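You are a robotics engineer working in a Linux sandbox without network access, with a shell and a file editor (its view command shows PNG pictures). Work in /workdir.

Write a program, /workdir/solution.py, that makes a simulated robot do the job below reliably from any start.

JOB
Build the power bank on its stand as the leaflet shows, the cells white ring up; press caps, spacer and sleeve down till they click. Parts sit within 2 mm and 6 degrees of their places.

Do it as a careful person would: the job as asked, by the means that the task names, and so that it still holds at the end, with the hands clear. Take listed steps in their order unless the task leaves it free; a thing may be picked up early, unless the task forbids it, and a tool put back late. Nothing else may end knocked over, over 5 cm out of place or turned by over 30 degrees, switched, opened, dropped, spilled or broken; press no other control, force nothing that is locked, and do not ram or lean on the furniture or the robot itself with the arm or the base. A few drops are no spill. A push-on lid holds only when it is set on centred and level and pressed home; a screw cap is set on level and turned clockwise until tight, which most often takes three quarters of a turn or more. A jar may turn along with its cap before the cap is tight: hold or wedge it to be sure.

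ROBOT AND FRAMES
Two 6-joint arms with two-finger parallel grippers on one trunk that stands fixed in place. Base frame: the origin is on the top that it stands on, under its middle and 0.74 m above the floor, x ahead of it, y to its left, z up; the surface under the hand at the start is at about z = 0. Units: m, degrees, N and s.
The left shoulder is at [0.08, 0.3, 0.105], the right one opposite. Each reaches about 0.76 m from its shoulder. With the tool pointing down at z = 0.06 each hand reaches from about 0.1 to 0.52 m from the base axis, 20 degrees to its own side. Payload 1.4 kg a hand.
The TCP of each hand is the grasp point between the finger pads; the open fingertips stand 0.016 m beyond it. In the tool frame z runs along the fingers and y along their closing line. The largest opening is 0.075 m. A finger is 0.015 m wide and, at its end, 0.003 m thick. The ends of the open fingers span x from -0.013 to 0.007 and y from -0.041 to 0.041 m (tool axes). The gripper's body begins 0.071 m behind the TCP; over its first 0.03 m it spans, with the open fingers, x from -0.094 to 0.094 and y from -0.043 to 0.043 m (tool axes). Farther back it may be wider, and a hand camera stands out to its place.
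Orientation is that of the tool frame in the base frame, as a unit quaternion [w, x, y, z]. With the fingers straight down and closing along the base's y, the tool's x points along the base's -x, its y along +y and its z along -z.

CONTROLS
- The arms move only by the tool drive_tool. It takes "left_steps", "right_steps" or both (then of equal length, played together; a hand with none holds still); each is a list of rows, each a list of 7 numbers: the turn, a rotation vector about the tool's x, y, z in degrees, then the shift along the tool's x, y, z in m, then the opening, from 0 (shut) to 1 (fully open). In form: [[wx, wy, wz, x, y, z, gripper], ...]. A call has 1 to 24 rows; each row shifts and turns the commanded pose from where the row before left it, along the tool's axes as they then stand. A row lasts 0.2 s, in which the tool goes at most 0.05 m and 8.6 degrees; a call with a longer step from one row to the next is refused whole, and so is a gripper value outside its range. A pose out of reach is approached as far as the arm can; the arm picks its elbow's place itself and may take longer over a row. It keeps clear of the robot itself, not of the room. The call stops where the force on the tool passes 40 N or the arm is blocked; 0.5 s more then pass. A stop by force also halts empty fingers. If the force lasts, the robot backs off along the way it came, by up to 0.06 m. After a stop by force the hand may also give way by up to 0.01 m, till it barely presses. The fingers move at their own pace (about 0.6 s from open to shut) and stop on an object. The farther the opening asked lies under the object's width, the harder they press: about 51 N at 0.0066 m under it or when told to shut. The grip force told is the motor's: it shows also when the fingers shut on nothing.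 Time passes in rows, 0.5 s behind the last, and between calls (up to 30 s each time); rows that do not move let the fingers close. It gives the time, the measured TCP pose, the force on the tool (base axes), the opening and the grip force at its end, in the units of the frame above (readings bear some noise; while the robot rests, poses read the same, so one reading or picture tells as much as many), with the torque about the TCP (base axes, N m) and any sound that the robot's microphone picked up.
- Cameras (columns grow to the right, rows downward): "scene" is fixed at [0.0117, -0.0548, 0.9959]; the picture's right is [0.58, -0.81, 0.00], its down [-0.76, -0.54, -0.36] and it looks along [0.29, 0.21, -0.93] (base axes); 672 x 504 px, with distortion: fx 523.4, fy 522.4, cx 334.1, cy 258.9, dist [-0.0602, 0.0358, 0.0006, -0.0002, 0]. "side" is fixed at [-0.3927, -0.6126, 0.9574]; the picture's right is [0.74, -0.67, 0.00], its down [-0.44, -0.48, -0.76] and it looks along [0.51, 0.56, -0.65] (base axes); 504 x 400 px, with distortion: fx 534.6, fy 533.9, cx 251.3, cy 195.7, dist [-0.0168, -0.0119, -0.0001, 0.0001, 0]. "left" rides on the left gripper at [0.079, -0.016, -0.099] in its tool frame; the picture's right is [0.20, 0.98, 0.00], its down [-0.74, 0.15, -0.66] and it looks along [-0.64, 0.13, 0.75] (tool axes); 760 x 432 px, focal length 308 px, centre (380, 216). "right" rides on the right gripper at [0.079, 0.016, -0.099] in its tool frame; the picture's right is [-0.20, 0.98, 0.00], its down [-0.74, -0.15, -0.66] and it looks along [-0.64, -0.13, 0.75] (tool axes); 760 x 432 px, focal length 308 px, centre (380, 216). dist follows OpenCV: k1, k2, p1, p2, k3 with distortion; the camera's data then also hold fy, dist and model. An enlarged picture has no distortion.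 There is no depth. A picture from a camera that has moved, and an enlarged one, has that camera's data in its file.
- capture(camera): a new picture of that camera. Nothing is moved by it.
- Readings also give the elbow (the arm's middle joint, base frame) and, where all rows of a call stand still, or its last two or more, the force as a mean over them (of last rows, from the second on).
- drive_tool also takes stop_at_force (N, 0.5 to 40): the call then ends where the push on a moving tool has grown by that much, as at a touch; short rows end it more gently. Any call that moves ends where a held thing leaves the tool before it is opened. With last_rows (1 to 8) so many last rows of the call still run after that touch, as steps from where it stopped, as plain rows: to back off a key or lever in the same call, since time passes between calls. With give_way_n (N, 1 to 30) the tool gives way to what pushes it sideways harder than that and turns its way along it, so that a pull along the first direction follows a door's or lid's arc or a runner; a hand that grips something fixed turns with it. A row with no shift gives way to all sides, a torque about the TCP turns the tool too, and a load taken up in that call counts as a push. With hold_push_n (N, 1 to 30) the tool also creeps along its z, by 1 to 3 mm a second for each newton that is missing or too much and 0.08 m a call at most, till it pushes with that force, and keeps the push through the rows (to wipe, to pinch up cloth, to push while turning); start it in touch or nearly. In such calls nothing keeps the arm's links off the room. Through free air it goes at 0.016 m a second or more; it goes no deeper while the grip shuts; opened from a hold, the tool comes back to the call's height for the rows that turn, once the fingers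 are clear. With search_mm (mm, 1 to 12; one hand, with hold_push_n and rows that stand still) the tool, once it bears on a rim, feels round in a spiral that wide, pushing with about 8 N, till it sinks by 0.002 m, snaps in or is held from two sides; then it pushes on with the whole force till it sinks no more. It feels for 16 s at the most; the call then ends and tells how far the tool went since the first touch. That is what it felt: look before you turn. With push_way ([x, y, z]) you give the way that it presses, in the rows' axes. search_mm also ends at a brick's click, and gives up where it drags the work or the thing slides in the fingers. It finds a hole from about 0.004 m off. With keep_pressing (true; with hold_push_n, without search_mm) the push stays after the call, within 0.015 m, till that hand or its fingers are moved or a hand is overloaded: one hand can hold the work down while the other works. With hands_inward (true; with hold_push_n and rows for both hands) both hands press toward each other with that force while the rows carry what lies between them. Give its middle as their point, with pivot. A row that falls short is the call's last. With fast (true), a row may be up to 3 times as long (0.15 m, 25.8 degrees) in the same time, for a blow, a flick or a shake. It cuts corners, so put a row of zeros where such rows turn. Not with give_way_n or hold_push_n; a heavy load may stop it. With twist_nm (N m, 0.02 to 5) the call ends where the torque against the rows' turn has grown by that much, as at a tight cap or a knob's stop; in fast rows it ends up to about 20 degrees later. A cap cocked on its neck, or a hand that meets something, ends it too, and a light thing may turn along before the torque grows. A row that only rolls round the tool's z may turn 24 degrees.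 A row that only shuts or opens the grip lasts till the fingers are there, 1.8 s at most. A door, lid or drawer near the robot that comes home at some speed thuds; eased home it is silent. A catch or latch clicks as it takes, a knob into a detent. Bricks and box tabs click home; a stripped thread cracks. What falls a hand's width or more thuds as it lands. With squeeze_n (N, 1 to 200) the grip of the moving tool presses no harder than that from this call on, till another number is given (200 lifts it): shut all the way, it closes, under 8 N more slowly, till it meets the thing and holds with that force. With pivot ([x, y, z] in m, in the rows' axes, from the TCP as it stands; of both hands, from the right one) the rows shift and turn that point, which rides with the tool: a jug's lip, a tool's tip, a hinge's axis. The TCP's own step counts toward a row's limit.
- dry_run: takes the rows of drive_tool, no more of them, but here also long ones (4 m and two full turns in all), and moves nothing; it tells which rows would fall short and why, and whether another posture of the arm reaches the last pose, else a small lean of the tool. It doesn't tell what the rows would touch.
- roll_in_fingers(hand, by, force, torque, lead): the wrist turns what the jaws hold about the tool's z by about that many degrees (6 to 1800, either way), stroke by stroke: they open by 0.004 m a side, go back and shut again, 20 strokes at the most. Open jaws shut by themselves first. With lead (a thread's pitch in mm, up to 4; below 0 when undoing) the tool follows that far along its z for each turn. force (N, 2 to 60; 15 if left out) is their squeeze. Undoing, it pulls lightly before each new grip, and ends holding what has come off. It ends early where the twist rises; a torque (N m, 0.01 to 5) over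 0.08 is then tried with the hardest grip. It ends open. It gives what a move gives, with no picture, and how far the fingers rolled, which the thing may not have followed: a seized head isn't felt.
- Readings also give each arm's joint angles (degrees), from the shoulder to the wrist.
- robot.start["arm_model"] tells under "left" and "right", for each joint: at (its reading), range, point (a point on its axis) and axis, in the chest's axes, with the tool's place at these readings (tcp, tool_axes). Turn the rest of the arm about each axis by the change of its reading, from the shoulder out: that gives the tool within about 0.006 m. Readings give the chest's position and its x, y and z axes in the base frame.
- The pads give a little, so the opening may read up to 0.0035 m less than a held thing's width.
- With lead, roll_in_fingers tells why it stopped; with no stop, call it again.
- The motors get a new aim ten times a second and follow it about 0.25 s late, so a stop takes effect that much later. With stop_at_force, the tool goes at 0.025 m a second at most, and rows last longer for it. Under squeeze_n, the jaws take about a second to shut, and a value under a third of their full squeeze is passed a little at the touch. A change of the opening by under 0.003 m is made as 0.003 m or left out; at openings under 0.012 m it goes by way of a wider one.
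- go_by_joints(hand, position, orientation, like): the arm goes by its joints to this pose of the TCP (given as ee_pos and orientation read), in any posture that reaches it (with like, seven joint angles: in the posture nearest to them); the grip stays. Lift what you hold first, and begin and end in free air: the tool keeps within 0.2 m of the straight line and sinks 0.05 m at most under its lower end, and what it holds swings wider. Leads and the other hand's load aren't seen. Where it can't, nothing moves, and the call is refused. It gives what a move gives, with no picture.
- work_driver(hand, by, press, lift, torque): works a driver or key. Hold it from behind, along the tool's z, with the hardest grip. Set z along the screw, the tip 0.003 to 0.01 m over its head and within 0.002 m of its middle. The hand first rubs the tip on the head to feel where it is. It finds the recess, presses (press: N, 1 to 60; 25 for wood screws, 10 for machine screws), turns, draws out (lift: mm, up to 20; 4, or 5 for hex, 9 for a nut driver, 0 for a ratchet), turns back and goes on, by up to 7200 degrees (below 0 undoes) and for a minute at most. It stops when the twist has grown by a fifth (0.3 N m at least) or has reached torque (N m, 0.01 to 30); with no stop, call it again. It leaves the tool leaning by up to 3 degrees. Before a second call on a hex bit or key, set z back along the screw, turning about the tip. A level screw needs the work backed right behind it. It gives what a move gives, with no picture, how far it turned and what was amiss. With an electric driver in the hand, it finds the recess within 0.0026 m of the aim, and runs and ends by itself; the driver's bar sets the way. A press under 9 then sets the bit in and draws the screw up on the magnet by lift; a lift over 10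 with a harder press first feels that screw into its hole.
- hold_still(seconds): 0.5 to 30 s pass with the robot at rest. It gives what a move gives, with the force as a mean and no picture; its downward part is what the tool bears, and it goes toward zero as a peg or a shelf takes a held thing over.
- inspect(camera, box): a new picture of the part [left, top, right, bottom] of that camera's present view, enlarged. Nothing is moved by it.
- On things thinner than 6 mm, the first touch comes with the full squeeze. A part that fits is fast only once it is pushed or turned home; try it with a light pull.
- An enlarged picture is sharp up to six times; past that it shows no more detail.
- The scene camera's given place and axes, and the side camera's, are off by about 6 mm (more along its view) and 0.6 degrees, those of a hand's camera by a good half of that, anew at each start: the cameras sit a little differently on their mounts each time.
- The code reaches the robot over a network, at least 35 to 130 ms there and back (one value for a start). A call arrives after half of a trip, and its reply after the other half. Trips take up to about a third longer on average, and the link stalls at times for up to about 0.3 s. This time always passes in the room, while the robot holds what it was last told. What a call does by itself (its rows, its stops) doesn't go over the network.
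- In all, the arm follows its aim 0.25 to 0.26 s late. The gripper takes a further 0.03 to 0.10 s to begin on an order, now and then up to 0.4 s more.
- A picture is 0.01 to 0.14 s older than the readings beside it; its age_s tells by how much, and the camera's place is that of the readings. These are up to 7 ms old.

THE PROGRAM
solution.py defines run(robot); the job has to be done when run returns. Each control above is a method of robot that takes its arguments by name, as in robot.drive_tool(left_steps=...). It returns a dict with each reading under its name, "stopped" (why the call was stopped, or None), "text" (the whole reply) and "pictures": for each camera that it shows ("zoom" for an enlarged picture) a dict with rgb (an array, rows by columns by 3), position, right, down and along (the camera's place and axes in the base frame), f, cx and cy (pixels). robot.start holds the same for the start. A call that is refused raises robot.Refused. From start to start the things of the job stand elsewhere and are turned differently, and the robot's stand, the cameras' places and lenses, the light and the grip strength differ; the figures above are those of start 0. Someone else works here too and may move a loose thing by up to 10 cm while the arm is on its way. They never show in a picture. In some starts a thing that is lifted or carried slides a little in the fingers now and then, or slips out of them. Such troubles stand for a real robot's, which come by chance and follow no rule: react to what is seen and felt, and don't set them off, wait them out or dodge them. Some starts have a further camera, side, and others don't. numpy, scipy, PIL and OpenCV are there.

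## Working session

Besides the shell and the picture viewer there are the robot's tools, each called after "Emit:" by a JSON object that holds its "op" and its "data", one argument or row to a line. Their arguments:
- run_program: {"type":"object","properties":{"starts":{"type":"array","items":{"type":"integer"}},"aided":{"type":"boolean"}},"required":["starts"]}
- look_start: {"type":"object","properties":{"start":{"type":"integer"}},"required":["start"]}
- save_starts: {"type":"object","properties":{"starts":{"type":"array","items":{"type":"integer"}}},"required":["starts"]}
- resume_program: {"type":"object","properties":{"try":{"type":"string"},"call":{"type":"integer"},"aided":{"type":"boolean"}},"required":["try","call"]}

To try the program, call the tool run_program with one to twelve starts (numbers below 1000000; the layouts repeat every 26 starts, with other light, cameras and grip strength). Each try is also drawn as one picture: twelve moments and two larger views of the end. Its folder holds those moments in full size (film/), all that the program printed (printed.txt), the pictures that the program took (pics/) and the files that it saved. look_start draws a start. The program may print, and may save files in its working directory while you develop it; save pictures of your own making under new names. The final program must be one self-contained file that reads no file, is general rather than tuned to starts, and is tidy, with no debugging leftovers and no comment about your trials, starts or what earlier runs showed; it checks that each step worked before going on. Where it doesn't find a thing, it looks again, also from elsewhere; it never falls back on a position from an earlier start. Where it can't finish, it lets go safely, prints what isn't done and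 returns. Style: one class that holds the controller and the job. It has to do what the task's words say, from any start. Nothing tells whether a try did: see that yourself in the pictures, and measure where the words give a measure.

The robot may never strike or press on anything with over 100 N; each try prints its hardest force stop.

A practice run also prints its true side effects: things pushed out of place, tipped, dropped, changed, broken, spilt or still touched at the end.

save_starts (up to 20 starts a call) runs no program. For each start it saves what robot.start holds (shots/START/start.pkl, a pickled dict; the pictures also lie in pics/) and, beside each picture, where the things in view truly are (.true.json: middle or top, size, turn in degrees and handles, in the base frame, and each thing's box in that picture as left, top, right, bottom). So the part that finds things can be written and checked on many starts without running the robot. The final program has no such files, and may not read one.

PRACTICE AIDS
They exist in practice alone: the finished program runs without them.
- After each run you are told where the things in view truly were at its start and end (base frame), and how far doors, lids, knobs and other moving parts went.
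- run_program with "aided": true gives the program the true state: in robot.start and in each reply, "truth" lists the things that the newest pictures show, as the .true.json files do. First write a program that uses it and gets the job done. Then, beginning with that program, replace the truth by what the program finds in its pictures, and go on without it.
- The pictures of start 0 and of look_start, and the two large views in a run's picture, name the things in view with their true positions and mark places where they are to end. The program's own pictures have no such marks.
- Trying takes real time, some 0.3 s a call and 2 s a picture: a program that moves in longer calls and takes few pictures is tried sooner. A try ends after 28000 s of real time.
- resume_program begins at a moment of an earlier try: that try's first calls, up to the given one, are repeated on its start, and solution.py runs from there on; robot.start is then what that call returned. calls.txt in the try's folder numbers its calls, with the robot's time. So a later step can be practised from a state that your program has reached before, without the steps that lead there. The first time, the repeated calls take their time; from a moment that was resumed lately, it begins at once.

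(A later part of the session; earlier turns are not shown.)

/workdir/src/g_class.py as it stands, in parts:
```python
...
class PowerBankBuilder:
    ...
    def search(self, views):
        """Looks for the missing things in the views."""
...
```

Emit:
{"op": "run_program", "data": {
  "starts": [212,213,214,215,216,217,218,219,220,221,222,223]
}}

```text
start 212: the program ran to its end; ended at 769 s after 447 calls; force stops 0; side effects: none; picture: runs/066_start212/film.png
truly, at the start (base frame, m): steel assembly stand middle [0.28, 0.231, 0.009], turned -18.0 degrees; copper contact plate middle [0.242, 0.439, 0.015], turned -113.0 degrees; purple round cell middle [0.317, -0.061, 0.033], turned 24.0 degrees; purple round cell middle [0.257, 0.129, 0.033], turned -9.0 degrees; purple round cell middle [0.16, 0.179, 0.033], turned -43.0 degrees; purple round cell middle [0.447, -0.128, 0.033], turned 123.0 degrees; purple round cell middle [0.083, 0.127, 0.033], turned 55.0 degrees; red cell bridge middle [0.294, 0.418, 0.013], turned -113.0 degrees; green charger board middle [0.345, 0.396, 0.018], turned -113.0 degrees; black foot cap middle [0.19, 0.461, 0.018], turned -113.0 degrees; white cell spacer middle [0.438, 0.386, 0.011], turned 79.0 degrees; blue metal sleeve middle [0.439, 0.014, 0.015], turned -88.0 degrees; grey top cap middle [0.165, 0.04, 0.004], turned -46.0 degrees; orange dust cap middle [0.183, 0.124, 0.005], turned 48.0 degrees; orange dust cap middle [0.469, 0.245, 0.005], turned 119.0 degrees; teal phone back middle [0.324, -0.29, 0.031], turned -90.0 degrees
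truly, at the end (base frame, m): steel assembly stand middle [0.28, 0.231, 0.009], turned -18.0 degrees; copper contact plate middle [0.28, 0.232, 0.021], turned 162.0 degrees; purple round cell middle [0.26, 0.238, 0.055], turned -54.0 degrees; purple round cell middle [0.3, 0.225, 0.055], turned 55.0 degrees; purple round cell middle [0.28, 0.231, 0.055], turned 54.0 degrees; purple round cell middle [0.32, 0.219, 0.055], turned 111.0 degrees; red cell bridge middle [0.28, 0.232, 0.087], turned 163.0 degrees; green charger board middle [0.279, 0.232, 0.095], turned 163.0 degrees; white cell spacer middle [0.28, 0.231, 0.032], turned -17.0 degrees; blue metal sleeve middle [0.28, 0.231, 0.062], turned -17.0 degrees; grey top cap middle [0.28, 0.231, 0.105], turned -17.0 degrees; orange dust cap middle [0.255, 0.239, 0.108], turned -18.0 degrees; orange dust cap middle [0.305, 0.224, 0.108], turned 163.0 degrees; long parts board middle [0.268, 0.428, 0.007], turned -113.0 degrees; teal phone back middle [0.324, -0.29, 0.031], turned -90.0 degrees; new socket board middle [0.289, -0.155, 0.015], turned -90.0 degrees
The power bank is built.

start 213: the program ran to its end; ended at 946 s after 622 calls; force stops 0; side effects: none; picture: runs/066_start213/film.png
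truly, at the start (base frame, m): steel assembly stand middle [0.318, 0.335, 0.009], turned -91.0 degrees; copper contact plate middle [0.286, 0.569, 0.015], turned -87.0 degrees; purple round cell middle [0.171, 0.199, 0.033], turned -99.0 degrees; purple round cell middle [0.305, 0.218, 0.033], turned 109.0 degrees; purple round cell middle [0.231, 0.149, 0.033], turned 70.0 degrees; purple round cell middle [0.312, 0.041, 0.033], turned 33.0 degrees; purple round cell middle [0.438, 0.341, 0.033], turned -170.0 degrees; red cell bridge middle [0.097, 0.527, 0.008], turned 76.0 degrees; green charger board middle [0.397, 0.576, 0.018], turned -87.0 degrees; black foot cap middle [0.23, 0.566, 0.018], turned -87.0 degrees; white cell spacer middle [0.158, 0.018, 0.011], turned -1.0 degrees; blue metal sleeve middle [0.474, 0.081, 0.015], turned 163.0 degrees; grey top cap middle [0.167, 0.395, 0.004], turned 63.0 degrees; orange dust cap middle [0.239, 0.377, 0.005], turned -22.0 degrees; orange dust cap middle [0.123, 0.267, 0.005], turned 173.0 degrees; teal phone back middle [0.324, -0.19, 0.031], turned -90.0 degrees
truly, at the end (base frame, m): steel assembly stand middle [0.318, 0.335, 0.009], turned -91.0 degrees; purple round cell middle [0.319, 0.377, 0.055], turned -65.0 degrees; purple round cell middle [0.317, 0.293, 0.055], turned 35.0 degrees; purple round cell middle [0.318, 0.314, 0.055], turned 110.0 degrees; purple round cell middle [0.318, 0.336, 0.055], turned 6.0 degrees; purple round cell middle [0.319, 0.356, 0.055], turned 79.0 degrees; red cell bridge middle [0.318, 0.336, 0.087], turned 88.0 degrees; green charger board middle [0.318, 0.336, 0.095], turned -92.0 degrees; black foot cap middle [0.318, 0.335, 0.019], turned -91.0 degrees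; white cell spacer middle [0.318, 0.335, 0.032], turned 88.0 degrees; blue metal sleeve middle [0.318, 0.335, 0.062], turned -92.0 degrees; grey top cap middle [0.318, 0.335, 0.105], turned -92.0 degrees; orange dust cap middle [0.319, 0.361, 0.108], turned 88.0 degrees; orange dust cap middle [0.317, 0.309, 0.108], turned -91.0 degrees; long parts board middle [0.314, 0.571, 0.007], turned -87.0 degrees; teal phone back middle [0.324, -0.19, 0.031], turned -90.0 degrees
dust cap: the right arm would meet the robot
dust cap: the dust cap does not go in
The power bank is built.

start 214: the program ran to its end; ended at 1045 s after 600 calls; force stops 0; side effects: none; picture: runs/066_start214/film.png
truly, at the start (base frame, m): steel assembly stand middle [0.152, 0.047, 0.009], turned -100.0 degrees; copper contact plate middle [0.221, 0.375, 0.015], turned -111.0 degrees; purple round cell middle [0.408, -0.216, 0.033], turned -64.0 degrees; purple round cell middle [0.172, 0.18, 0.033], turned 27.0 degrees; purple round cell middle [0.311, 0.065, 0.033], turned 11.0 degrees; purple round cell middle [0.445, 0.039, 0.033], turned -39.0 degrees; purple round cell middle [0.435, 0.179, 0.033], turned 121.0 degrees; red cell bridge middle [0.249, 0.29, 0.013], turned -104.0 degrees; green charger board middle [0.325, 0.335, 0.018], turned -111.0 degrees; black foot cap middle [0.169, 0.395, 0.018], turned -111.0 degrees; white cell spacer middle [0.404, 0.132, 0.011], turned -174.0 degrees; blue metal sleeve middle [0.448, -0.114, 0.015], turned 77.0 degrees; grey top cap middle [0.13, -0.125, 0.004], turned 173.0 degrees; orange dust cap middle [0.142, -0.066, 0.005], turned 106.0 degrees; orange dust cap middle [0.294, 0.007, 0.005], turned 112.0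 degrees; teal phone back middle [0.324, -0.39, 0.031], turned -90.0 degrees
truly, at the end (base frame, m): steel assembly stand middle [0.152, 0.048, 0.009], turned -100.0 degrees; copper contact plate middle [0.152, 0.047, 0.021], turned 80.0 degrees; purple round cell middle [0.159, 0.089, 0.055], turned -36.0 degrees; purple round cell middle [0.148, 0.027, 0.055], turned 64.0 degrees; purple round cell middle [0.144, 0.006, 0.055], turned -33.0 degrees; purple round cell middle [0.156, 0.068, 0.055], turned 140.0 degrees; purple round cell middle [0.152, 0.048, 0.055], turned -17.0 degrees; red cell bridge middle [0.152, 0.048, 0.087], turned 80.0 degrees; green charger board middle [0.152, 0.047, 0.095], turned -100.0 degrees; black foot cap middle [0.152, 0.048, 0.019], turned 80.0 degrees; white cell spacer middle [0.152, 0.048, 0.032], turned 80.0 degrees; blue metal sleeve middle [0.152, 0.048, 0.062], turned 80.0 degrees; grey top cap middle [0.152, 0.048, 0.105], turned 80.0 degrees; orange dust cap middle [0.156, 0.073, 0.108], turned 80.0 degrees; orange dust cap middle [0.147, 0.022, 0.108], turned -99.0 degrees; long parts board middle [0.247, 0.365, 0.007], turned -111.0 degrees
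board: the left arm was stopped: stopped in row 6 (left hand): the held thing left the tool; the commanded pose is now the measured one
dust cap: the right arm was stopped: stopped in row 8 (right hand): the held thing left the tool; the commanded pose is now the measured one
The power bank is built.

start 215: the program ran to its end; ended at 840 s after 483 calls; force stops 0; side effects: none; picture: runs/066_start215/film.png
truly, at the start (base frame, m): steel assembly stand middle [0.318, 0.161, 0.009], turned -81.0 degrees; copper contact plate middle [0.313, 0.38, 0.015], turned -100.0 degrees; purple round cell middle [0.403, 0.179, 0.033], turned 179.0 degrees; purple round cell middle [0.423, -0.139, 0.033], turned -53.0 degrees; purple round cell middle [0.296, 0.011, 0.033], turned -2.0 degrees; purple round cell middle [0.207, 0.113, 0.033], turned -73.0 degrees; purple round cell middle [0.188, 0.162, 0.033], turned 14.0 degrees; red cell bridge middle [0.368, 0.37, 0.013], turned -100.0 degrees; green charger board middle [0.423, 0.36, 0.018], turned -100.0 degrees; black foot cap middle [0.258, 0.389, 0.018], turned -100.0 degrees; white cell spacer middle [0.195, -0.037, 0.011], turned -93.0 degrees; blue metal sleeve middle [0.456, 0.192, 0.043], turned -101.0 degrees; grey top cap middle [0.149, -0.167, 0.004], turned -111.0 degrees; orange dust cap middle [0.25, -0.141, 0.005], turned -69.0 degrees; orange dust cap middle [0.099, 0.118, 0.005], turned -65.0 degrees; long parts board middle [0.341, 0.375, 0.007], turned -100.0 degrees
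truly, at the end (base frame, m): steel assembly stand middle [0.319, 0.161, 0.009], turned -81.0 degrees; copper contact plate middle [0.319, 0.161, 0.021], turned 99.0 degrees; purple round cell middle [0.316, 0.181, 0.055], turned -139.0 degrees; purple round cell middle [0.319, 0.161, 0.055], turned 80.0 degrees; purple round cell middle [0.325, 0.119, 0.055], turned 3.0 degrees; purple round cell middle [0.322, 0.14, 0.055], turned 76.0 degrees; red cell bridge middle [0.319, 0.161, 0.087], turned 99.0 degrees; green charger board middle [0.319, 0.161, 0.095], turned 99.0 degrees; black foot cap middle [0.319, 0.161, 0.019], turned 99.0 degrees; white cell spacer middle [0.319, 0.161, 0.032], turned -81.0 degrees; blue metal sleeve middle [0.319, 0.161, 0.062], turned 99.0 degrees; grey top cap middle [0.319, 0.161, 0.105], turned -81.0 degrees; orange dust cap middle [0.322, 0.135, 0.108], turned -82.0 degrees; orange dust cap middle [0.315, 0.186, 0.108], turned -83.0 degrees; long parts board middle [0.341, 0.375, 0.007], turned -100.0 degrees; teal phone back middle [0.324, -0.39, 0.031], turned -90.0 degrees
The power bank is built.

start 216: the program ran to its end; ended at 985 s after 585 calls; force stops 0; side effects: none; picture: runs/066_start216/film.png
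truly, at the start (base frame, m): steel assembly stand middle [0.333, 0.049, 0.009], turned -94.0 degrees; copper contact plate middle [0.297, 0.247, 0.015], turned -95.0 degrees; purple round cell middle [-0.005, -0.161, 0.033], turned -149.0 degrees; purple round cell middle [0.153, -0.16, 0.033], turned -177.0 degrees; purple round cell middle [0.276, -0.065, 0.033], turned 93.0 degrees; purple round cell middle [0.141, 0.006, 0.033], turned 80.0 degrees; purple round cell middle [0.446, -0.124, 0.033], turned 169.0 degrees; red cell bridge middle [0.361, 0.216, 0.013], turned 78.0 degrees; green charger board middle [0.409, 0.238, 0.018], turned -95.0 degrees; black foot cap middle [0.241, 0.252, 0.018], turned -95.0 degrees; white cell spacer middle [0.442, -0.025, 0.011], turned -117.0 degrees; blue metal sleeve middle [0.193, -0.277, 0.015], turned 87.0 degrees; grey top cap middle [0.294, -0.188, 0.004], turned -88.0 degrees; orange dust cap middle [0.216, 0.065, 0.005], turned 85.0 degrees; orange dust cap middle [0.182, 0.052, 0.005], turned -18.0 degrees; long parts board middle [0.325, 0.245, 0.007], turned -95.0 degrees
truly, at the end (base frame, m): steel assembly stand middle [0.333, 0.049, 0.009], turned -94.0 degrees; copper contact plate middle [0.333, 0.049, 0.021], turned 85.0 degrees; purple round cell middle [0.336, 0.091, 0.055], turned -73.0 degrees; purple round cell middle [0.332, 0.049, 0.055], turned 138.0 degrees; purple round cell middle [0.33, 0.008, 0.055], turned -43.0 degrees; purple round cell middle [0.334, 0.07, 0.055], turned -138.0 degrees; red cell bridge middle [0.333, 0.05, 0.087], turned -95.0 degrees; green charger board middle [0.333, 0.05, 0.095], turned -95.0 degrees; black foot cap middle [0.333, 0.049, 0.019], turned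 86.0 degrees; white cell spacer middle [0.333, 0.049, 0.032], turned -94.0 degrees; blue metal sleeve middle [0.333, 0.049, 0.062], turned 85.0 degrees; grey top cap middle [0.333, 0.049, 0.105], turned -95.0 degrees; orange dust cap middle [0.331, 0.024, 0.108], turned 85.0 degrees; orange dust cap middle [0.335, 0.075, 0.108], turned -95.0 degrees; long parts board middle [0.325, 0.245, 0.007], turned -95.0 degrees; teal phone back middle [0.324, -0.49, 0.031], turned -90.0 degrees
cell: the left arm was stopped: stopped in row 6 (left hand): the held thing left the tool; the commanded pose is now the measured one
sleeve: the sleeve was not caught
sleeve: the left arm was stopped: stopped in row 15 (left hand): the held thing left the tool; the commanded pose is now the measured one
The power bank is built.

start 217: the program ran to its end; ended at 1605 s after 1041 calls; force stops 1, the hardest at 41 N; side effects: none; picture: runs/066_start217/film.png
truly, at the start (base frame, m): steel assembly stand middle [0.172, 0.127, 0.009], turned -121.0 degrees; copper contact plate middle [0.31, 0.319, 0.015], turned -95.0 degrees; purple round cell middle [0.274, 0.178, 0.033], turned 35.0 degrees; purple round cell middle [0.123, -0.041, 0.033], turned 92.0 degrees; purple round cell middle [0.258, -0.184, 0.033], turned 173.0 degrees; purple round cell middle [0.444, -0.098, 0.033], turned 151.0 degrees; purple round cell middle [0.278, -0.11, 0.033], turned -120.0 degrees; red cell bridge middle [0.149, 0.386, 0.008], turned 14.0 degrees; green charger board middle [0.422, 0.31, 0.018], turned -95.0 degrees; black foot cap middle [0.255, 0.324, 0.018], turned -95.0 degrees; white cell spacer middle [0.367, 0.149, 0.011], turned -124.0 degrees; blue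 metal sleeve middle [0.428, 0.021, 0.015], turned 91.0 degrees; grey top cap middle [0.249, -0.042, 0.004], turned 3.0 degrees; orange dust cap middle [0.126, -0.117, 0.005], turned 121.0 degrees; orange dust cap middle [0.372, -0.208, 0.005], turned 31.0 degrees; long parts board middle [0.338, 0.317, 0.007], turned -95.0 degrees
truly, at the end (base frame, m): steel assembly stand middle [0.172, 0.127, 0.009], turned -121.0 degrees; copper contact plate middle [0.26, 0.157, 0.014], turned -134.0 degrees; purple round cell middle [0.257, 0.102, 0.014], turned 84.0 degrees; purple round cell middle [0.27, 0.118, 0.014], turned 46.0 degrees; purple round cell middle [0.284, 0.133, 0.014], turned 46.0 degrees; red cell bridge middle [0.308, 0.111, 0.014], turned 48.0 degrees; green charger board middle [0.314, 0.105, 0.014], turned -132.0 degrees; black foot cap middle [0.258, 0.158, 0.015], turned 46.0 degrees; white cell spacer middle [0.268, 0.15, 0.015], turned 46.0 degrees; blue metal sleeve middle [0.29, 0.129, 0.015], turned -134.0 degrees; grey top cap middle [0.32, 0.099, 0.015], turned -134.0 degrees; orange dust cap middle [0.341, 0.115, 0.015], turned 46.0 degrees; orange dust cap middle [0.234, 0.036, 0.005], turned 0.0 degrees; long parts board middle [0.338, 0.317, 0.007], turned -95.0 degrees; teal phone back middle [0.324, -0.39, 0.031], turned -90.0 degrees; new socket board middle [0.289, -0.255, 0.015], turned -90.0 degrees
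sleeve: the sleeve is not where it was
dust cap: the left arm has no clear way
dust cap: the stand is not in sight
dust cap: the stand is not in sight
dust cap: the right arm was stopped: stopped in row 2 (right hand): the arm was blocked (hand on something outside); the commanded pose is now the measured one
dust cap: the stand is not in sight
dust cap: the left arm was stopped: out of reach
dust cap: the stand is not in sight
dust cap: the stand is not in sight
dust cap: the stand is not in sight
dust cap: the stand is not in sight
dust cap: the stand is not in sight
dust cap: the stand is not in sight
dust cap: the dust cap is not where it was set down
dust cap: the stand is not in sight
dust cap: the stand is not in sight
dust cap: the stand is not in sight
dust cap: the stand is not in sight
Giving up: the dust cap could not be fitted.
Not fitted: dust cap.

start 218: the program ran to its end; ended at 987 s after 579 calls; force stops 0; side effects: none; picture: runs/066_start218/film.png
truly, at the start (base frame, m): steel assembly stand middle [0.262, 0.122, 0.009], turned -85.0 degrees; copper contact plate middle [0.302, 0.368, 0.015], turned -53.0 degrees; purple round cell middle [0.118, 0.03, 0.033], turned -153.0 degrees; purple round cell middle [0.18, 0.074, 0.033], turned -110.0 degrees; purple round cell middle [0.182, 0.208, 0.033], turned 80.0 degrees; purple round cell middle [0.174, -0.012, 0.033], turned -126.0 degrees; purple round cell middle [0.453, 0.039, 0.033], turned -120.0 degrees; red cell bridge middle [0.405, 0.158, 0.008], turned 144.0 degrees; green charger board middle [0.392, 0.434, 0.018], turned -53.0 degrees; black foot cap middle [0.257, 0.334, 0.018], turned -53.0 degrees; white cell spacer middle [0.113, -0.132,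 0.011], turned 118.0 degrees; blue metal sleeve middle [0.464, -0.068, 0.043], turned -90.0 degrees; grey top cap middle [0.224, -0.12, 0.004], turned 56.0 degrees; orange dust cap middle [0.231, -0.035, 0.005], turned -17.0 degrees; orange dust cap middle [0.411, -0.184, 0.005], turned -3.0 degrees; teal phone back middle [0.324, -0.39, 0.031], turned -90.0 degrees
truly, at the end (base frame, m): steel assembly stand middle [0.262, 0.122, 0.009], turned -85.0 degrees; copper contact plate middle [0.262, 0.122, 0.021], turned 94.0 degrees; purple round cell middle [0.265, 0.08, 0.055], turned -173.0 degrees; purple round cell middle [0.263, 0.101, 0.055], turned -55.0 degrees; purple round cell middle [0.26, 0.143, 0.055], turned 143.0 degrees; purple round cell middle [0.262, 0.122, 0.055], turned -134.0 degrees; purple round cell middle [0.258, 0.164, 0.055], turned 71.0 degrees; red cell bridge middle [0.262, 0.122, 0.087], turned 94.0 degrees; green charger board middle [0.262, 0.122, 0.095], turned -86.0 degrees; black foot cap middle [0.262, 0.122, 0.019], turned 95.0 degrees; white cell spacer middle [0.262, 0.122, 0.032], turned 95.0 degrees; blue metal sleeve middle [0.262, 0.122, 0.062], turned -85.0 degrees; grey top cap middle [0.262, 0.122, 0.105], turned 95.0 degrees; orange dust cap middle [0.26, 0.148, 0.108], turned -86.0 degrees; orange dust cap middle [0.264, 0.096, 0.108], turned 94.0 degrees; long parts board middle [0.324, 0.385, 0.007], turned -53.0 degrees
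spacer: the spacer is not where it was
dust cap: the stand is not in sight
dust cap: the stand is not in sight
The power bank is built.

start 219: the program ran to its end; ended at 817 s after 477 calls; force stops 0; side effects: none; picture: runs/066_start219/film.png
truly, at the start (base frame, m): steel assembly stand middle [0.307, 0.039, 0.009], turned -77.0 degrees; copper contact plate middle [0.314, 0.237, 0.015], turned -96.0 degrees; purple round cell middle [0.444, 0.08, 0.033], turned -127.0 degrees; purple round cell middle [0.296, -0.225, 0.033], turned 2.0 degrees; purple round cell middle [0.415, 0.005, 0.033], turned 12.0 degrees; purple round cell middle [0.434, -0.038, 0.033], turned -55.0 degrees; purple round cell middle [0.216, 0.029, 0.033], turned -154.0 degrees; red cell bridge middle [0.14, 0.122, 0.008], turned 100.0 degrees; green charger board middle [0.426, 0.226, 0.018], turned -96.0 degrees; black foot cap middle [0.258, 0.242, 0.018], turned -96.0 degrees; white cell spacer middle [0.302, -0.145, 0.011], turned -89.0 degrees; blue metal sleeve middle [0.474, -0.193, 0.015], turned -30.0 degrees; grey top cap middle [0.172, -0.197, 0.004], turned 101.0 degrees; orange dust cap middle [0.228, -0.272, 0.005], turned -16.0 degrees; orange dust cap middle [0.139, 0.038, 0.005], turned 136.0 degrees; long parts board middle [0.342, 0.234, 0.007], turned -96.0 degrees
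truly, at the end (base frame, m): steel assembly stand middle [0.307, 0.039, 0.009], turned -77.0 degrees; copper contact plate middle [0.307, 0.039, 0.021], turned 103.0 degrees; purple round cell middle [0.312, 0.019, 0.055], turned -169.0 degrees; purple round cell middle [0.298, 0.08, 0.055], turned -13.0 degrees; purple round cell middle [0.307, 0.039, 0.055], turned 84.0 degrees; purple round cell middle [0.302, 0.059, 0.055], turned -94.0 degrees; purple round cell middle [0.316, -0.002, 0.055], turned 91.0 degrees; red cell bridge middle [0.307, 0.039, 0.087], turned 103.0 degrees; green charger board middle [0.307, 0.039, 0.095], turned -77.0 degrees; black foot cap middle [0.307, 0.039, 0.019], turned 102.0 degrees; white cell spacer middle [0.307, 0.039, 0.032], turned -77.0 degrees; blue metal sleeve middle [0.307, 0.039, 0.062], turned 103.0 degrees; grey top cap middle [0.307, 0.039, 0.105], turned 103.0 degrees; orange dust cap middle [0.313, 0.014, 0.108], turned 102.0 degrees; orange dust cap middle [0.301, 0.064, 0.108], turned 102.0 degrees; long parts board middle [0.342, 0.234, 0.007], turned -96.0 degrees
The power bank is built.

start 220: the program ran to its end; ended at 962 s after 566 calls; force stops 0; side effects: none; picture: runs/066_start220/film.png
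truly, at the start (base frame, m): steel assembly stand middle [0.3, 0.054, 0.009], turned -86.0 degrees; copper contact plate middle [0.289, 0.25, 0.015], turned -79.0 degrees; purple round cell middle [0.375, -0.334, 0.033], turned -40.0 degrees; purple round cell middle [0.448, 0.116, 0.033], turned 129.0 degrees; purple round cell middle [0.461, 0.014, 0.033], turned -138.0 degrees; purple round cell middle [0.289, -0.227, 0.033], turned 108.0 degrees; purple round cell middle [0.157, -0.133, 0.033], turned 105.0 degrees; red cell bridge middle [0.114, 0.181, 0.008], turned -105.0 degrees; green charger board middle [0.399, 0.271, 0.018], turned -79.0 degrees; black foot cap middle [0.234, 0.24, 0.018], turned -79.0 degrees; white cell spacer middle [0.207, -0.143, 0.011], turned -87.0 degrees; blue metal sleeve middle [0.468, -0.231, 0.015], turned -60.0 degrees; grey top cap middle [0.129, 0.036, 0.004], turned 1.0 degrees; orange dust cap middle [0.185, -0.039, 0.005], turned 155.0 degrees; orange dust cap middle [0.404, 0.048, 0.005], turned -66.0 degrees; long parts board middle [0.317, 0.256, 0.007], turned -79.0 degrees
truly, at the end (base frame, m): steel assembly stand middle [0.3, 0.054, 0.009], turned -86.0 degrees; copper contact plate middle [0.3, 0.054, 0.021], turned 93.0 degrees; purple round cell middle [0.297, 0.096, 0.055], turned -47.0 degrees; purple round cell middle [0.303, 0.012, 0.055], turned 62.0 degrees; purple round cell middle [0.3, 0.054, 0.055], turned 164.0 degrees; purple round cell middle [0.299, 0.075, 0.055], turned 104.0 degrees; purple round cell middle [0.302, 0.033, 0.055], turned -8.0 degrees; red cell bridge middle [0.3, 0.054, 0.087], turned 94.0 degrees; green charger board middle [0.3, 0.054, 0.095], turned 94.0 degrees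; black foot cap middle [0.3, 0.054, 0.019], turned 93.0 degrees; white cell spacer middle [0.3, 0.054, 0.032], turned -86.0 degrees; blue metal sleeve middle [0.3, 0.054, 0.062], turned -86.0 degrees; grey top cap middle [0.3, 0.054, 0.105], turned 94.0 degrees; orange dust cap middle [0.298, 0.08, 0.108], turned 92.0 degrees; orange dust cap middle [0.302, 0.028, 0.108], turned -88.0 degrees; long parts board middle [0.317, 0.256, 0.007], turned -79.0 degrees
bridge: the bridge is not where it was
bridge: the bridge was not gripped well
The power bank is built.

start 221: the program ran to its end; ended at 783 s after 486 calls; force stops 0; side effects: none; picture: runs/066_start221/film.png
truly, at the start (base frame, m): steel assembly stand middle [0.32, 0.365, 0.009], turned -83.0 degrees; purple round cell middle [0.415, 0.171, 0.033], turned -16.0 degrees; purple round cell middle [0.463, 0.354, 0.033], turned 68.0 degrees; purple round cell middle [0.237, 0.084, 0.033], turned -167.0 degrees; purple round cell middle [0.299, 0.093, 0.033], turned 53.0 degrees; purple round cell middle [0.139, 0.125, 0.033], turned 67.0 degrees; red cell bridge middle [0.059, 0.49, 0.008], turned 117.0 degrees; green charger board middle [0.396, 0.544, 0.018], turned -88.0 degrees; black foot cap middle [0.228, 0.538, 0.018], turned -88.0 degrees; white cell spacer middle [0.406, 0.316, 0.011], turned -86.0 degrees; blue metal sleeve middle [0.421, 0.042, 0.015], turned 88.0 degrees; grey top cap middle [0.186, 0.245, 0.004], turned 5.0 degrees; orange dust cap middle [0.169, 0.165, 0.005], turned -176.0 degrees; orange dust cap middle [0.465, 0.149, 0.005], turned 39.0 degrees; teal phone back middle [0.324, -0.19, 0.031], turned -90.0 degrees; black cell holder middle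 [0.354, 0.155, 0.008], turned -90.0 degrees
truly, at the end (base frame, m): steel assembly stand middle [0.32, 0.365, 0.009], turned -83.0 degrees; purple round cell middle [0.317, 0.386, 0.055], turned 23.0 degrees; purple round cell middle [0.315, 0.407, 0.055], turned 77.0 degrees; purple round cell middle [0.325, 0.324, 0.055], turned -120.0 degrees; purple round cell middle [0.322, 0.345, 0.055], turned 59.0 degrees; purple round cell middle [0.32, 0.365, 0.055], turned 142.0 degrees; red cell bridge middle [0.32, 0.366, 0.087], turned 96.0 degrees; green charger board middle [0.32, 0.365, 0.095], turned -84.0 degrees; black foot cap middle [0.32, 0.365, 0.019], turned -83.0 degrees; white cell spacer middle [0.32, 0.365, 0.032], turned 97.0 degrees; blue metal sleeve middle [0.32, 0.365, 0.062], turned 96.0 degrees; grey top cap middle [0.32, 0.365, 0.105], turned 96.0 degrees; orange dust cap middle [0.323, 0.34, 0.108], turned -82.0 degrees; orange dust cap middle [0.317, 0.391, 0.108], turned 96.0 degrees; black cell holder middle [0.354, 0.155, 0.008], turned -90.0 degrees; new socket board middle [0.289, -0.055, 0.015], turned -90.0 degrees
sleeve: the left arm would meet the robot
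The power bank is built.

start 222: the program ran to its end; ended at 831 s after 490 calls; force stops 0; side effects: none; picture: runs/066_start222/film.png
truly, at the start (base frame, m): steel assembly stand middle [0.387, 0.164, 0.009], turned 84.0 degrees; copper contact plate middle [0.279, 0.372, 0.015], turned -98.0 degrees; purple round cell middle [0.167, 0.035, 0.033], turned 60.0 degrees; purple round cell middle [0.112, 0.144, 0.033], turned -146.0 degrees; purple round cell middle [0.263, -0.089, 0.033], turned -26.0 degrees; purple round cell middle [0.255, 0.216, 0.033], turned -69.0 degrees; purple round cell middle [0.165, -0.006, 0.033], turned -172.0 degrees; red cell bridge middle [0.212, 0.123, 0.008], turned -124.0 degrees; green charger board middle [0.39, 0.356, 0.018], turned -98.0 degrees; black foot cap middle [0.224, 0.38, 0.018], turned -98.0 degrees; white cell spacer middle [0.133, -0.195, 0.011], turned -72.0 degrees; blue metal sleeve middle [0.409, -0.179, 0.015], turned -156.0 degrees; grey top cap middle [0.248, -0.026, 0.004], turned -90.0 degrees; orange dust cap middle [0.084, 0.064, 0.005], turned -157.0 degrees; orange dust cap middle [0.089, -0.11, 0.005], turned -156.0 degrees; teal phone back middle [0.324, -0.39, 0.031], turned -90.0 degrees
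truly, at the end (base frame, m): steel assembly stand middle [0.387, 0.164, 0.009], turned 84.0 degrees; copper contact plate middle [0.387, 0.164, 0.021], turned -96.0 degrees; purple round cell middle [0.387, 0.164, 0.055], turned -98.0 degrees; purple round cell middle [0.385, 0.143, 0.055], turned -2.0 degrees; purple round cell middle [0.383, 0.122, 0.055], turned -135.0 degrees; purple round cell middle [0.391, 0.205, 0.055], turned -17.0 degrees; purple round cell middle [0.39, 0.184, 0.055], turned 24.0 degrees; red cell bridge middle [0.387, 0.164, 0.087], turned 84.0 degrees; green charger board middle [0.387, 0.163, 0.095], turned -96.0 degrees; black foot cap middle [0.387, 0.164, 0.019], turned -96.0 degrees; white cell spacer middle [0.387, 0.164, 0.032], turned -96.0 degrees; blue metal sleeve middle [0.387, 0.164, 0.062], turned -96.0 degrees; grey top cap middle [0.387, 0.164, 0.105], turned -96.0 degrees; orange dust cap middle [0.39, 0.19, 0.108], turned -95.0 degrees; orange dust cap middle [0.384, 0.138, 0.108], turned -97.0 degrees; long parts board middle [0.307, 0.368, 0.007], turned -98.0 degrees
bridge: the bridge is not where it was
The power bank is built.

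start 223: the program ran to its end; ended at 1421 s after 943 calls; force stops 0; side effects: none; picture: runs/066_start223/film.png
truly, at the start (base frame, m): steel assembly stand middle [0.336, 0.365, 0.009], turned -88.0 degrees; copper contact plate middle [0.295, 0.535, 0.015], turned -90.0 degrees; purple round cell middle [0.249, 0.339, 0.033], turned -53.0 degrees; purple round cell middle [0.419, 0.155, 0.033], turned 44.0 degrees; purple round cell middle [0.213, 0.297, 0.033], turned -76.0 degrees; purple round cell middle [0.417, 0.345, 0.033], turned 153.0 degrees; purple round cell middle [0.179, 0.137, 0.033], turned -27.0 degrees; red cell bridge middle [0.087, 0.548, 0.008], turned -58.0 degrees; green charger board middle [0.407, 0.535, 0.018], turned -90.0 degrees; black foot cap middle [0.239, 0.535, 0.018], turned -90.0 degrees; white cell spacer middle [0.15, 0.221, 0.011], turned 16.0 degrees; blue metal sleeve middle [0.446, 0.042, 0.015], turned -91.0 degrees; grey top cap middle [0.176, 0.408, 0.004], turned 170.0 degrees; orange dust cap middle [0.448, 0.254, 0.005], turned 22.0 degrees; orange dust cap middle [0.289, 0.142, 0.005], turned 78.0 degrees; teal phone back middle [0.324, -0.19, 0.031], turned -90.0 degrees
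truly, at the end (base frame, m): steel assembly stand middle [0.335, 0.365, 0.009], turned -88.0 degrees; copper contact plate middle [0.335, 0.364, 0.021], turned 92.0 degrees; purple round cell middle [0.337, 0.323, 0.055], turned -15.0 degrees; purple round cell middle [0.336, 0.344, 0.055], turned 77.0 degrees; purple round cell middle [0.335, 0.386, 0.055], turned 122.0 degrees; purple round cell middle [0.336, 0.365, 0.055], turned -76.0 degrees; purple round cell middle [0.334, 0.407, 0.055], turned -137.0 degrees; red cell bridge middle [0.335, 0.365, 0.087], turned -88.0 degrees; green charger board middle [0.335, 0.364, 0.095], turned -88.0 degrees; black foot cap middle [0.335, 0.365, 0.019], turned -88.0 degrees; white cell spacer middle [0.335, 0.365, 0.032], turned 92.0 degrees; blue metal sleeve middle [0.335, 0.365, 0.062], turned 92.0 degrees; grey top cap middle [0.335, 0.365, 0.105], turned 92.0 degrees; orange dust cap middle [0.336, 0.339, 0.108], turned 92.0 degrees; orange dust cap middle [0.335, 0.391, 0.108], turned -89.0 degrees; black cell holder middle [0.354, 0.155, 0.008], turned -90.0 degrees
foot cap: the foot cap is not home
foot cap: the foot cap was not gripped well
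foot cap: the foot cap was not gripped well
foot cap: the foot cap was not gripped well
foot cap: the foot cap does not go in
cell: the cell is not where it was
The power bank is built.
```

```bash
cd /workdir; cmp solution.py dev/fallback_066.py && echo same; wc -l solution.py src/*.py; cat runs/066_start217/printed.txt | head -60; wc -l runs/066_start217/calls.txt; ls runs/066_start217 runs/066_start217/film; ls runs/066_start217/pics | wc -l
```

```text
same
  2687 solution.py
   129 src/a_geom.py
    82 src/b_arm.py
    64 src/c_shapes.py
   408 src/d_vision.py
   120 src/e_room.py
   212 src/f_job.py
   803 src/g_class.py
   274 src/h_plan.py
   625 src/i_handle.py
  5404 total
sleeve: the sleeve is not where it was
dust cap: the left arm has no clear way
dust cap: the stand is not in sight
dust cap: the stand is not in sight
dust cap: the right arm was stopped: stopped in row 2 (right hand): the arm was blocked (hand on something outside); the commanded pose is now the measured one
dust cap: the stand is not in sight
dust cap: the left arm was stopped: out of reach
dust cap: the stand is not in sight
dust cap: the stand is not in sight
dust cap: the stand is not in sight
dust cap: the stand is not in sight
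dust cap: the stand is not in sight
dust cap: the stand is not in sight
dust cap: the dust cap is not where it was set down
dust cap: the stand is not in sight
dust cap: the stand is not in sight
dust cap: the stand is not in sight
dust cap: the stand is not in sight
Giving up: the dust cap could not be fitted.
Not fitted: dust cap.
1041 runs/066_start217/calls.txt
runs/066_start217:
calls.txt
film
film.png
pics
printed.txt
solution.py

runs/066_start217/film:
00_0s.png
01_65s.png
02_116s.png
03_222s.png
04_352s.png
05_548s.png
06_780s.png
07_889s.png
08_1023s.png
09_1242s.png
10_1456s.png
11_1605s.png
922
```

View /workdir/runs/066_start217/film.png

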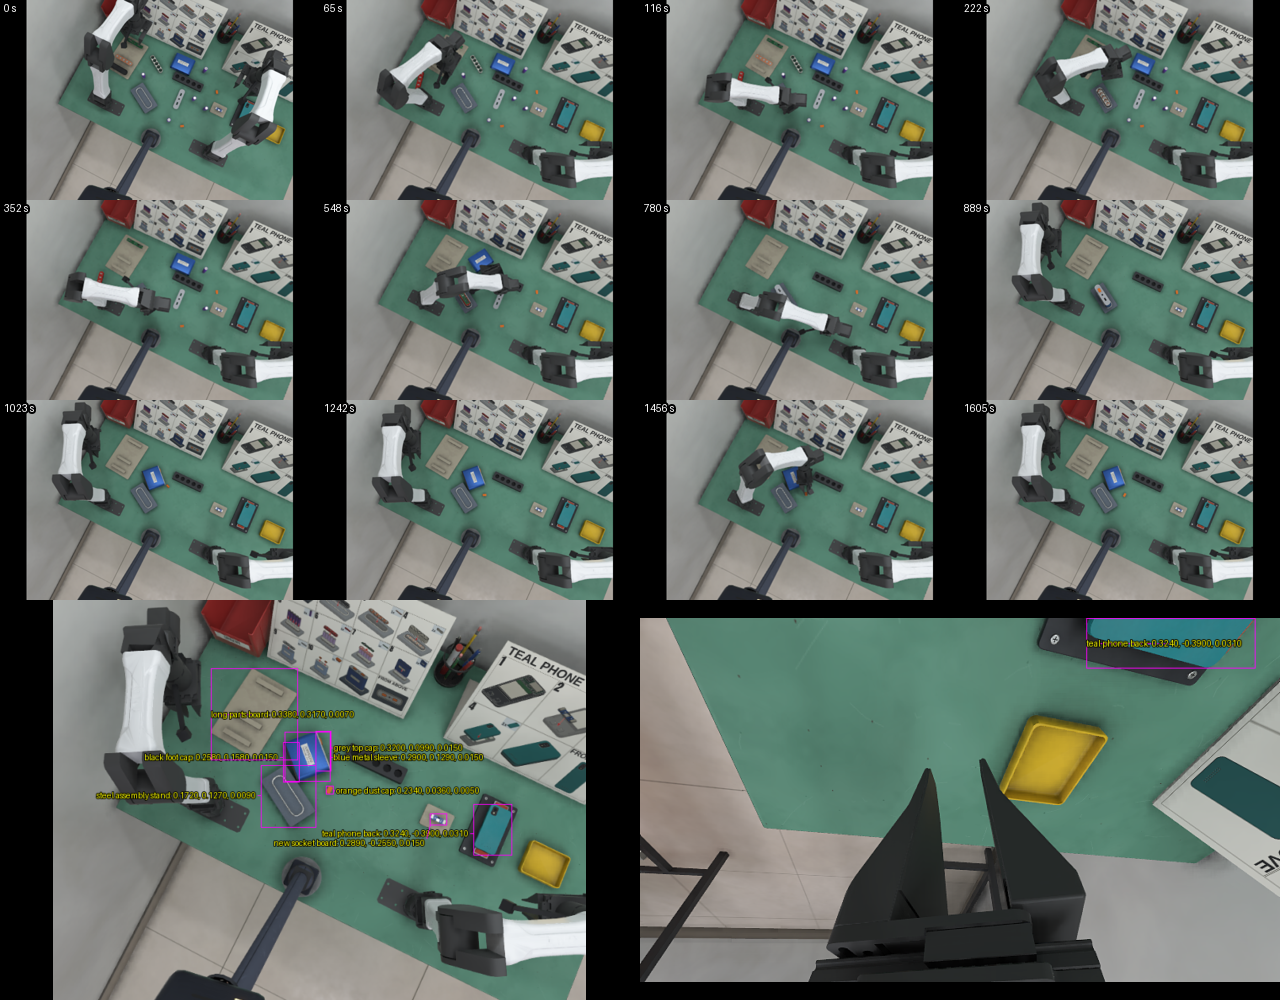

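```bash
cd /workdir; head -3 runs/066_start217/calls.txt | cut -c1-200; awk '{print}' runs/066_start217/calls.txt | grep -n "" | sed -n '1,5p' | cut -c1-100; python3 - <<'E'
import re
for l in open('runs/066_start217/calls.txt'):
    m=re.search(r'([\d.]+) ?s',l)
    if m and 770<float(m.group(1))<1030: print(l.strip()[:110])
E
```

```text
1 0.8 s go_by_joints
2 3.4 s drive_tool
3 3.5 s inspect
1:1 0.8 s go_by_joints
2:2 3.4 s drive_tool
3:3 3.5 s inspect
4:4 3.7 s inspect
5:5 4.5 s go_by_joints
446 772.0 s drive_tool
447 772.1 s dry_run
448 773.9 s drive_tool
449 775.4 s drive_tool
450 775.4 s inspect
451 775.5 s dry_run
452 777.1 s drive_tool
453 777.2 s dry_run
454 779.2 s drive_tool
455 779.4 s dry_run
456 780.4 s drive_tool
457 780.4 s dry_run
458 782.2 s drive_tool
459 782.3 s inspect
460 787.8 s drive_tool
461 788.6 s drive_tool
462 788.6 s inspect
463 788.7 s inspect
464 788.8 s capture
465 788.9 s inspect
466 789.0 s inspect
467 789.0 s inspect
468 789.1 s inspect
469 789.2 s inspect
470 789.3 s inspect
471 789.4 s inspect
472 789.4 s inspect
473 789.5 s inspect
474 795.3 s drive_tool
475 796.1 s drive_tool
476 796.1 s inspect
477 796.2 s dry_run
478 798.0 s drive_tool
479 798.1 s inspect
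480 798.2 s dry_run
481 800.0 s drive_tool
482 800.0 s dry_run
483 801.6 s drive_tool
484 801.7 s dry_run
485 803.3 s drive_tool
486 803.4 s dry_run
487 806.1 s drive_tool
488 806.2 s dry_run
489 808.0 s drive_tool
490 812.1 s drive_tool
491 812.1 s inspect
492 812.3 s inspect
493 816.8 s drive_tool
494 816.9 s inspect
495 820.2 s drive_tool
496 820.3 s inspect
497 823.5 s drive_tool
498 823.6 s inspect
499 825.9 s drive_tool
500 826.7 s drive_tool
501 827.5 s drive_tool
502 828.2 s drive_tool
503 828.3 s inspect
504 829.4 s drive_tool
505 830.4 s drive_tool
506 832.2 s drive_tool
507 832.3 s inspect
508 834.4 s drive_tool
509 836.0 s drive_tool
510 836.0 s inspect
511 838.0 s drive_tool
512 839.8 s drive_tool
513 840.8 s drive_tool
514 841.8 s drive_tool
515 842.8 s drive_tool
516 844.0 s drive_tool
517 845.7 s drive_tool
518 846.7 s drive_tool
519 852.3 s drive_tool
520 854.5 s drive_tool
521 860.0 s drive_tool
522 860.0 s inspect
523 861.4 s drive_tool
524 861.5 s inspect
525 863.3 s drive_tool
526 866.1 s drive_tool
527 867.9 s drive_tool
528 872.1 s drive_tool
529 872.2 s inspect
530 872.3 s inspect
531 876.5 s drive_tool
532 876.6 s inspect
533 878.2 s drive_tool
534 880.4 s drive_tool
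535 881.4 s drive_tool
536 883.1 s drive_tool
537 883.2 s inspect
538 888.7 s drive_tool
539 888.8 s inspect
540 888.9 s inspect
541 888.9 s capture
542 889.0 s inspect
543 889.1 s inspect
544 889.2 s inspect
545 889.3 s inspect
546 889.3 s inspect
547 889.4 s inspect
548 889.5 s inspect
549 889.6 s inspect
550 889.7 s inspect
551 894.9 s drive_tool
552 895.0 s inspect
553 896.8 s drive_tool
554 896.9 s inspect
555 898.7 s drive_tool
556 901.5 s drive_tool
557 903.3 s drive_tool
558 907.6 s drive_tool
559 907.6 s inspect
560 907.7 s inspect
561 912.2 s drive_tool
562 912.2 s inspect
563 913.9 s drive_tool
564 916.1 s drive_tool
565 917.0 s drive_tool
566 918.6 s drive_tool
567 918.7 s inspect
568 924.2 s drive_tool
569 924.3 s inspect
570 924.4 s inspect
571 924.5 s capture
572 924.5 s inspect
573 924.6 s inspect
574 924.7 s inspect
575 924.8 s inspect
576 924.8 s inspect
577 924.9 s inspect
578 925.0 s inspect
579 925.1 s inspect
580 925.1 s inspect
581 930.6 s drive_tool
582 930.6 s inspect
583 932.5 s drive_tool
584 932.5 s inspect
585 934.4 s drive_tool
586 937.1 s drive_tool
587 938.9 s drive_tool
588 943.0 s drive_tool
589 943.0 s inspect
590 943.1 s inspect
591 947.2 s drive_tool
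592 947.3 s inspect
593 950.8 s drive_tool
594 950.9 s inspect
595 953.5 s drive_tool
596 954.3 s drive_tool
597 954.3 s inspect
598 955.6 s drive_tool
599 956.6 s drive_tool
600 958.2 s drive_tool
601 958.2 s inspect
602 960.4 s drive_tool
603 961.8 s drive_tool
604 961.8 s inspect
605 963.6 s drive_tool
606 965.2 s drive_tool
607 966.1 s drive_tool
608 967.1 s drive_tool
609 968.1 s drive_tool
610 969.1 s drive_tool
611 970.1 s drive_tool
612 971.0 s drive_tool
613 972.0 s drive_tool
614 973.0 s drive_tool
615 974.0 s drive_tool
616 974.0 s dry_run
617 975.0 s drive_tool
618 975.1 s dry_run
619 976.1 s drive_tool
620 976.1 s dry_run
621 977.1 s drive_tool
622 977.2 s dry_run
623 978.1 s drive_tool
624 978.2 s dry_run
625 979.7 s drive_tool
626 981.5 s drive_tool
627 987.0 s drive_tool
628 990.3 s drive_tool
629 990.4 s inspect
630 990.5 s inspect
631 990.5 s capture
632 990.6 s inspect
633 990.7 s inspect
634 990.8 s inspect
635 990.9 s inspect
636 990.9 s inspect
637 991.0 s inspect
638 991.1 s inspect
639 991.2 s inspect
640 991.2 s inspect
641 995.0 s drive_tool
642 995.0 s inspect
643 996.7 s drive_tool
644 996.7 s inspect
645 998.8 s drive_tool
646 1002.0 s drive_tool
647 1005.2 s drive_tool
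648 1008.1 s drive_tool
649 1009.9 s drive_tool
650 1011.4 s drive_tool
651 1011.5 s inspect
652 1011.6 s inspect
653 1016.1 s drive_tool
654 1018.7 s drive_tool
655 1019.5 s go_by_joints
656 1022.7 s drive_tool
657 1022.8 s inspect
658 1022.9 s inspect
659 1023.0 s capture
660 1023.0 s inspect
661 1023.1 s inspect
662 1023.2 s inspect
663 1023.3 s inspect
664 1023.4 s inspect
665 1023.4 s inspect
666 1023.5 s inspect
667 1023.6 s inspect
668 1023.7 s inspect
669 1029.6 s drive_tool
670 1029.7 s inspect
```

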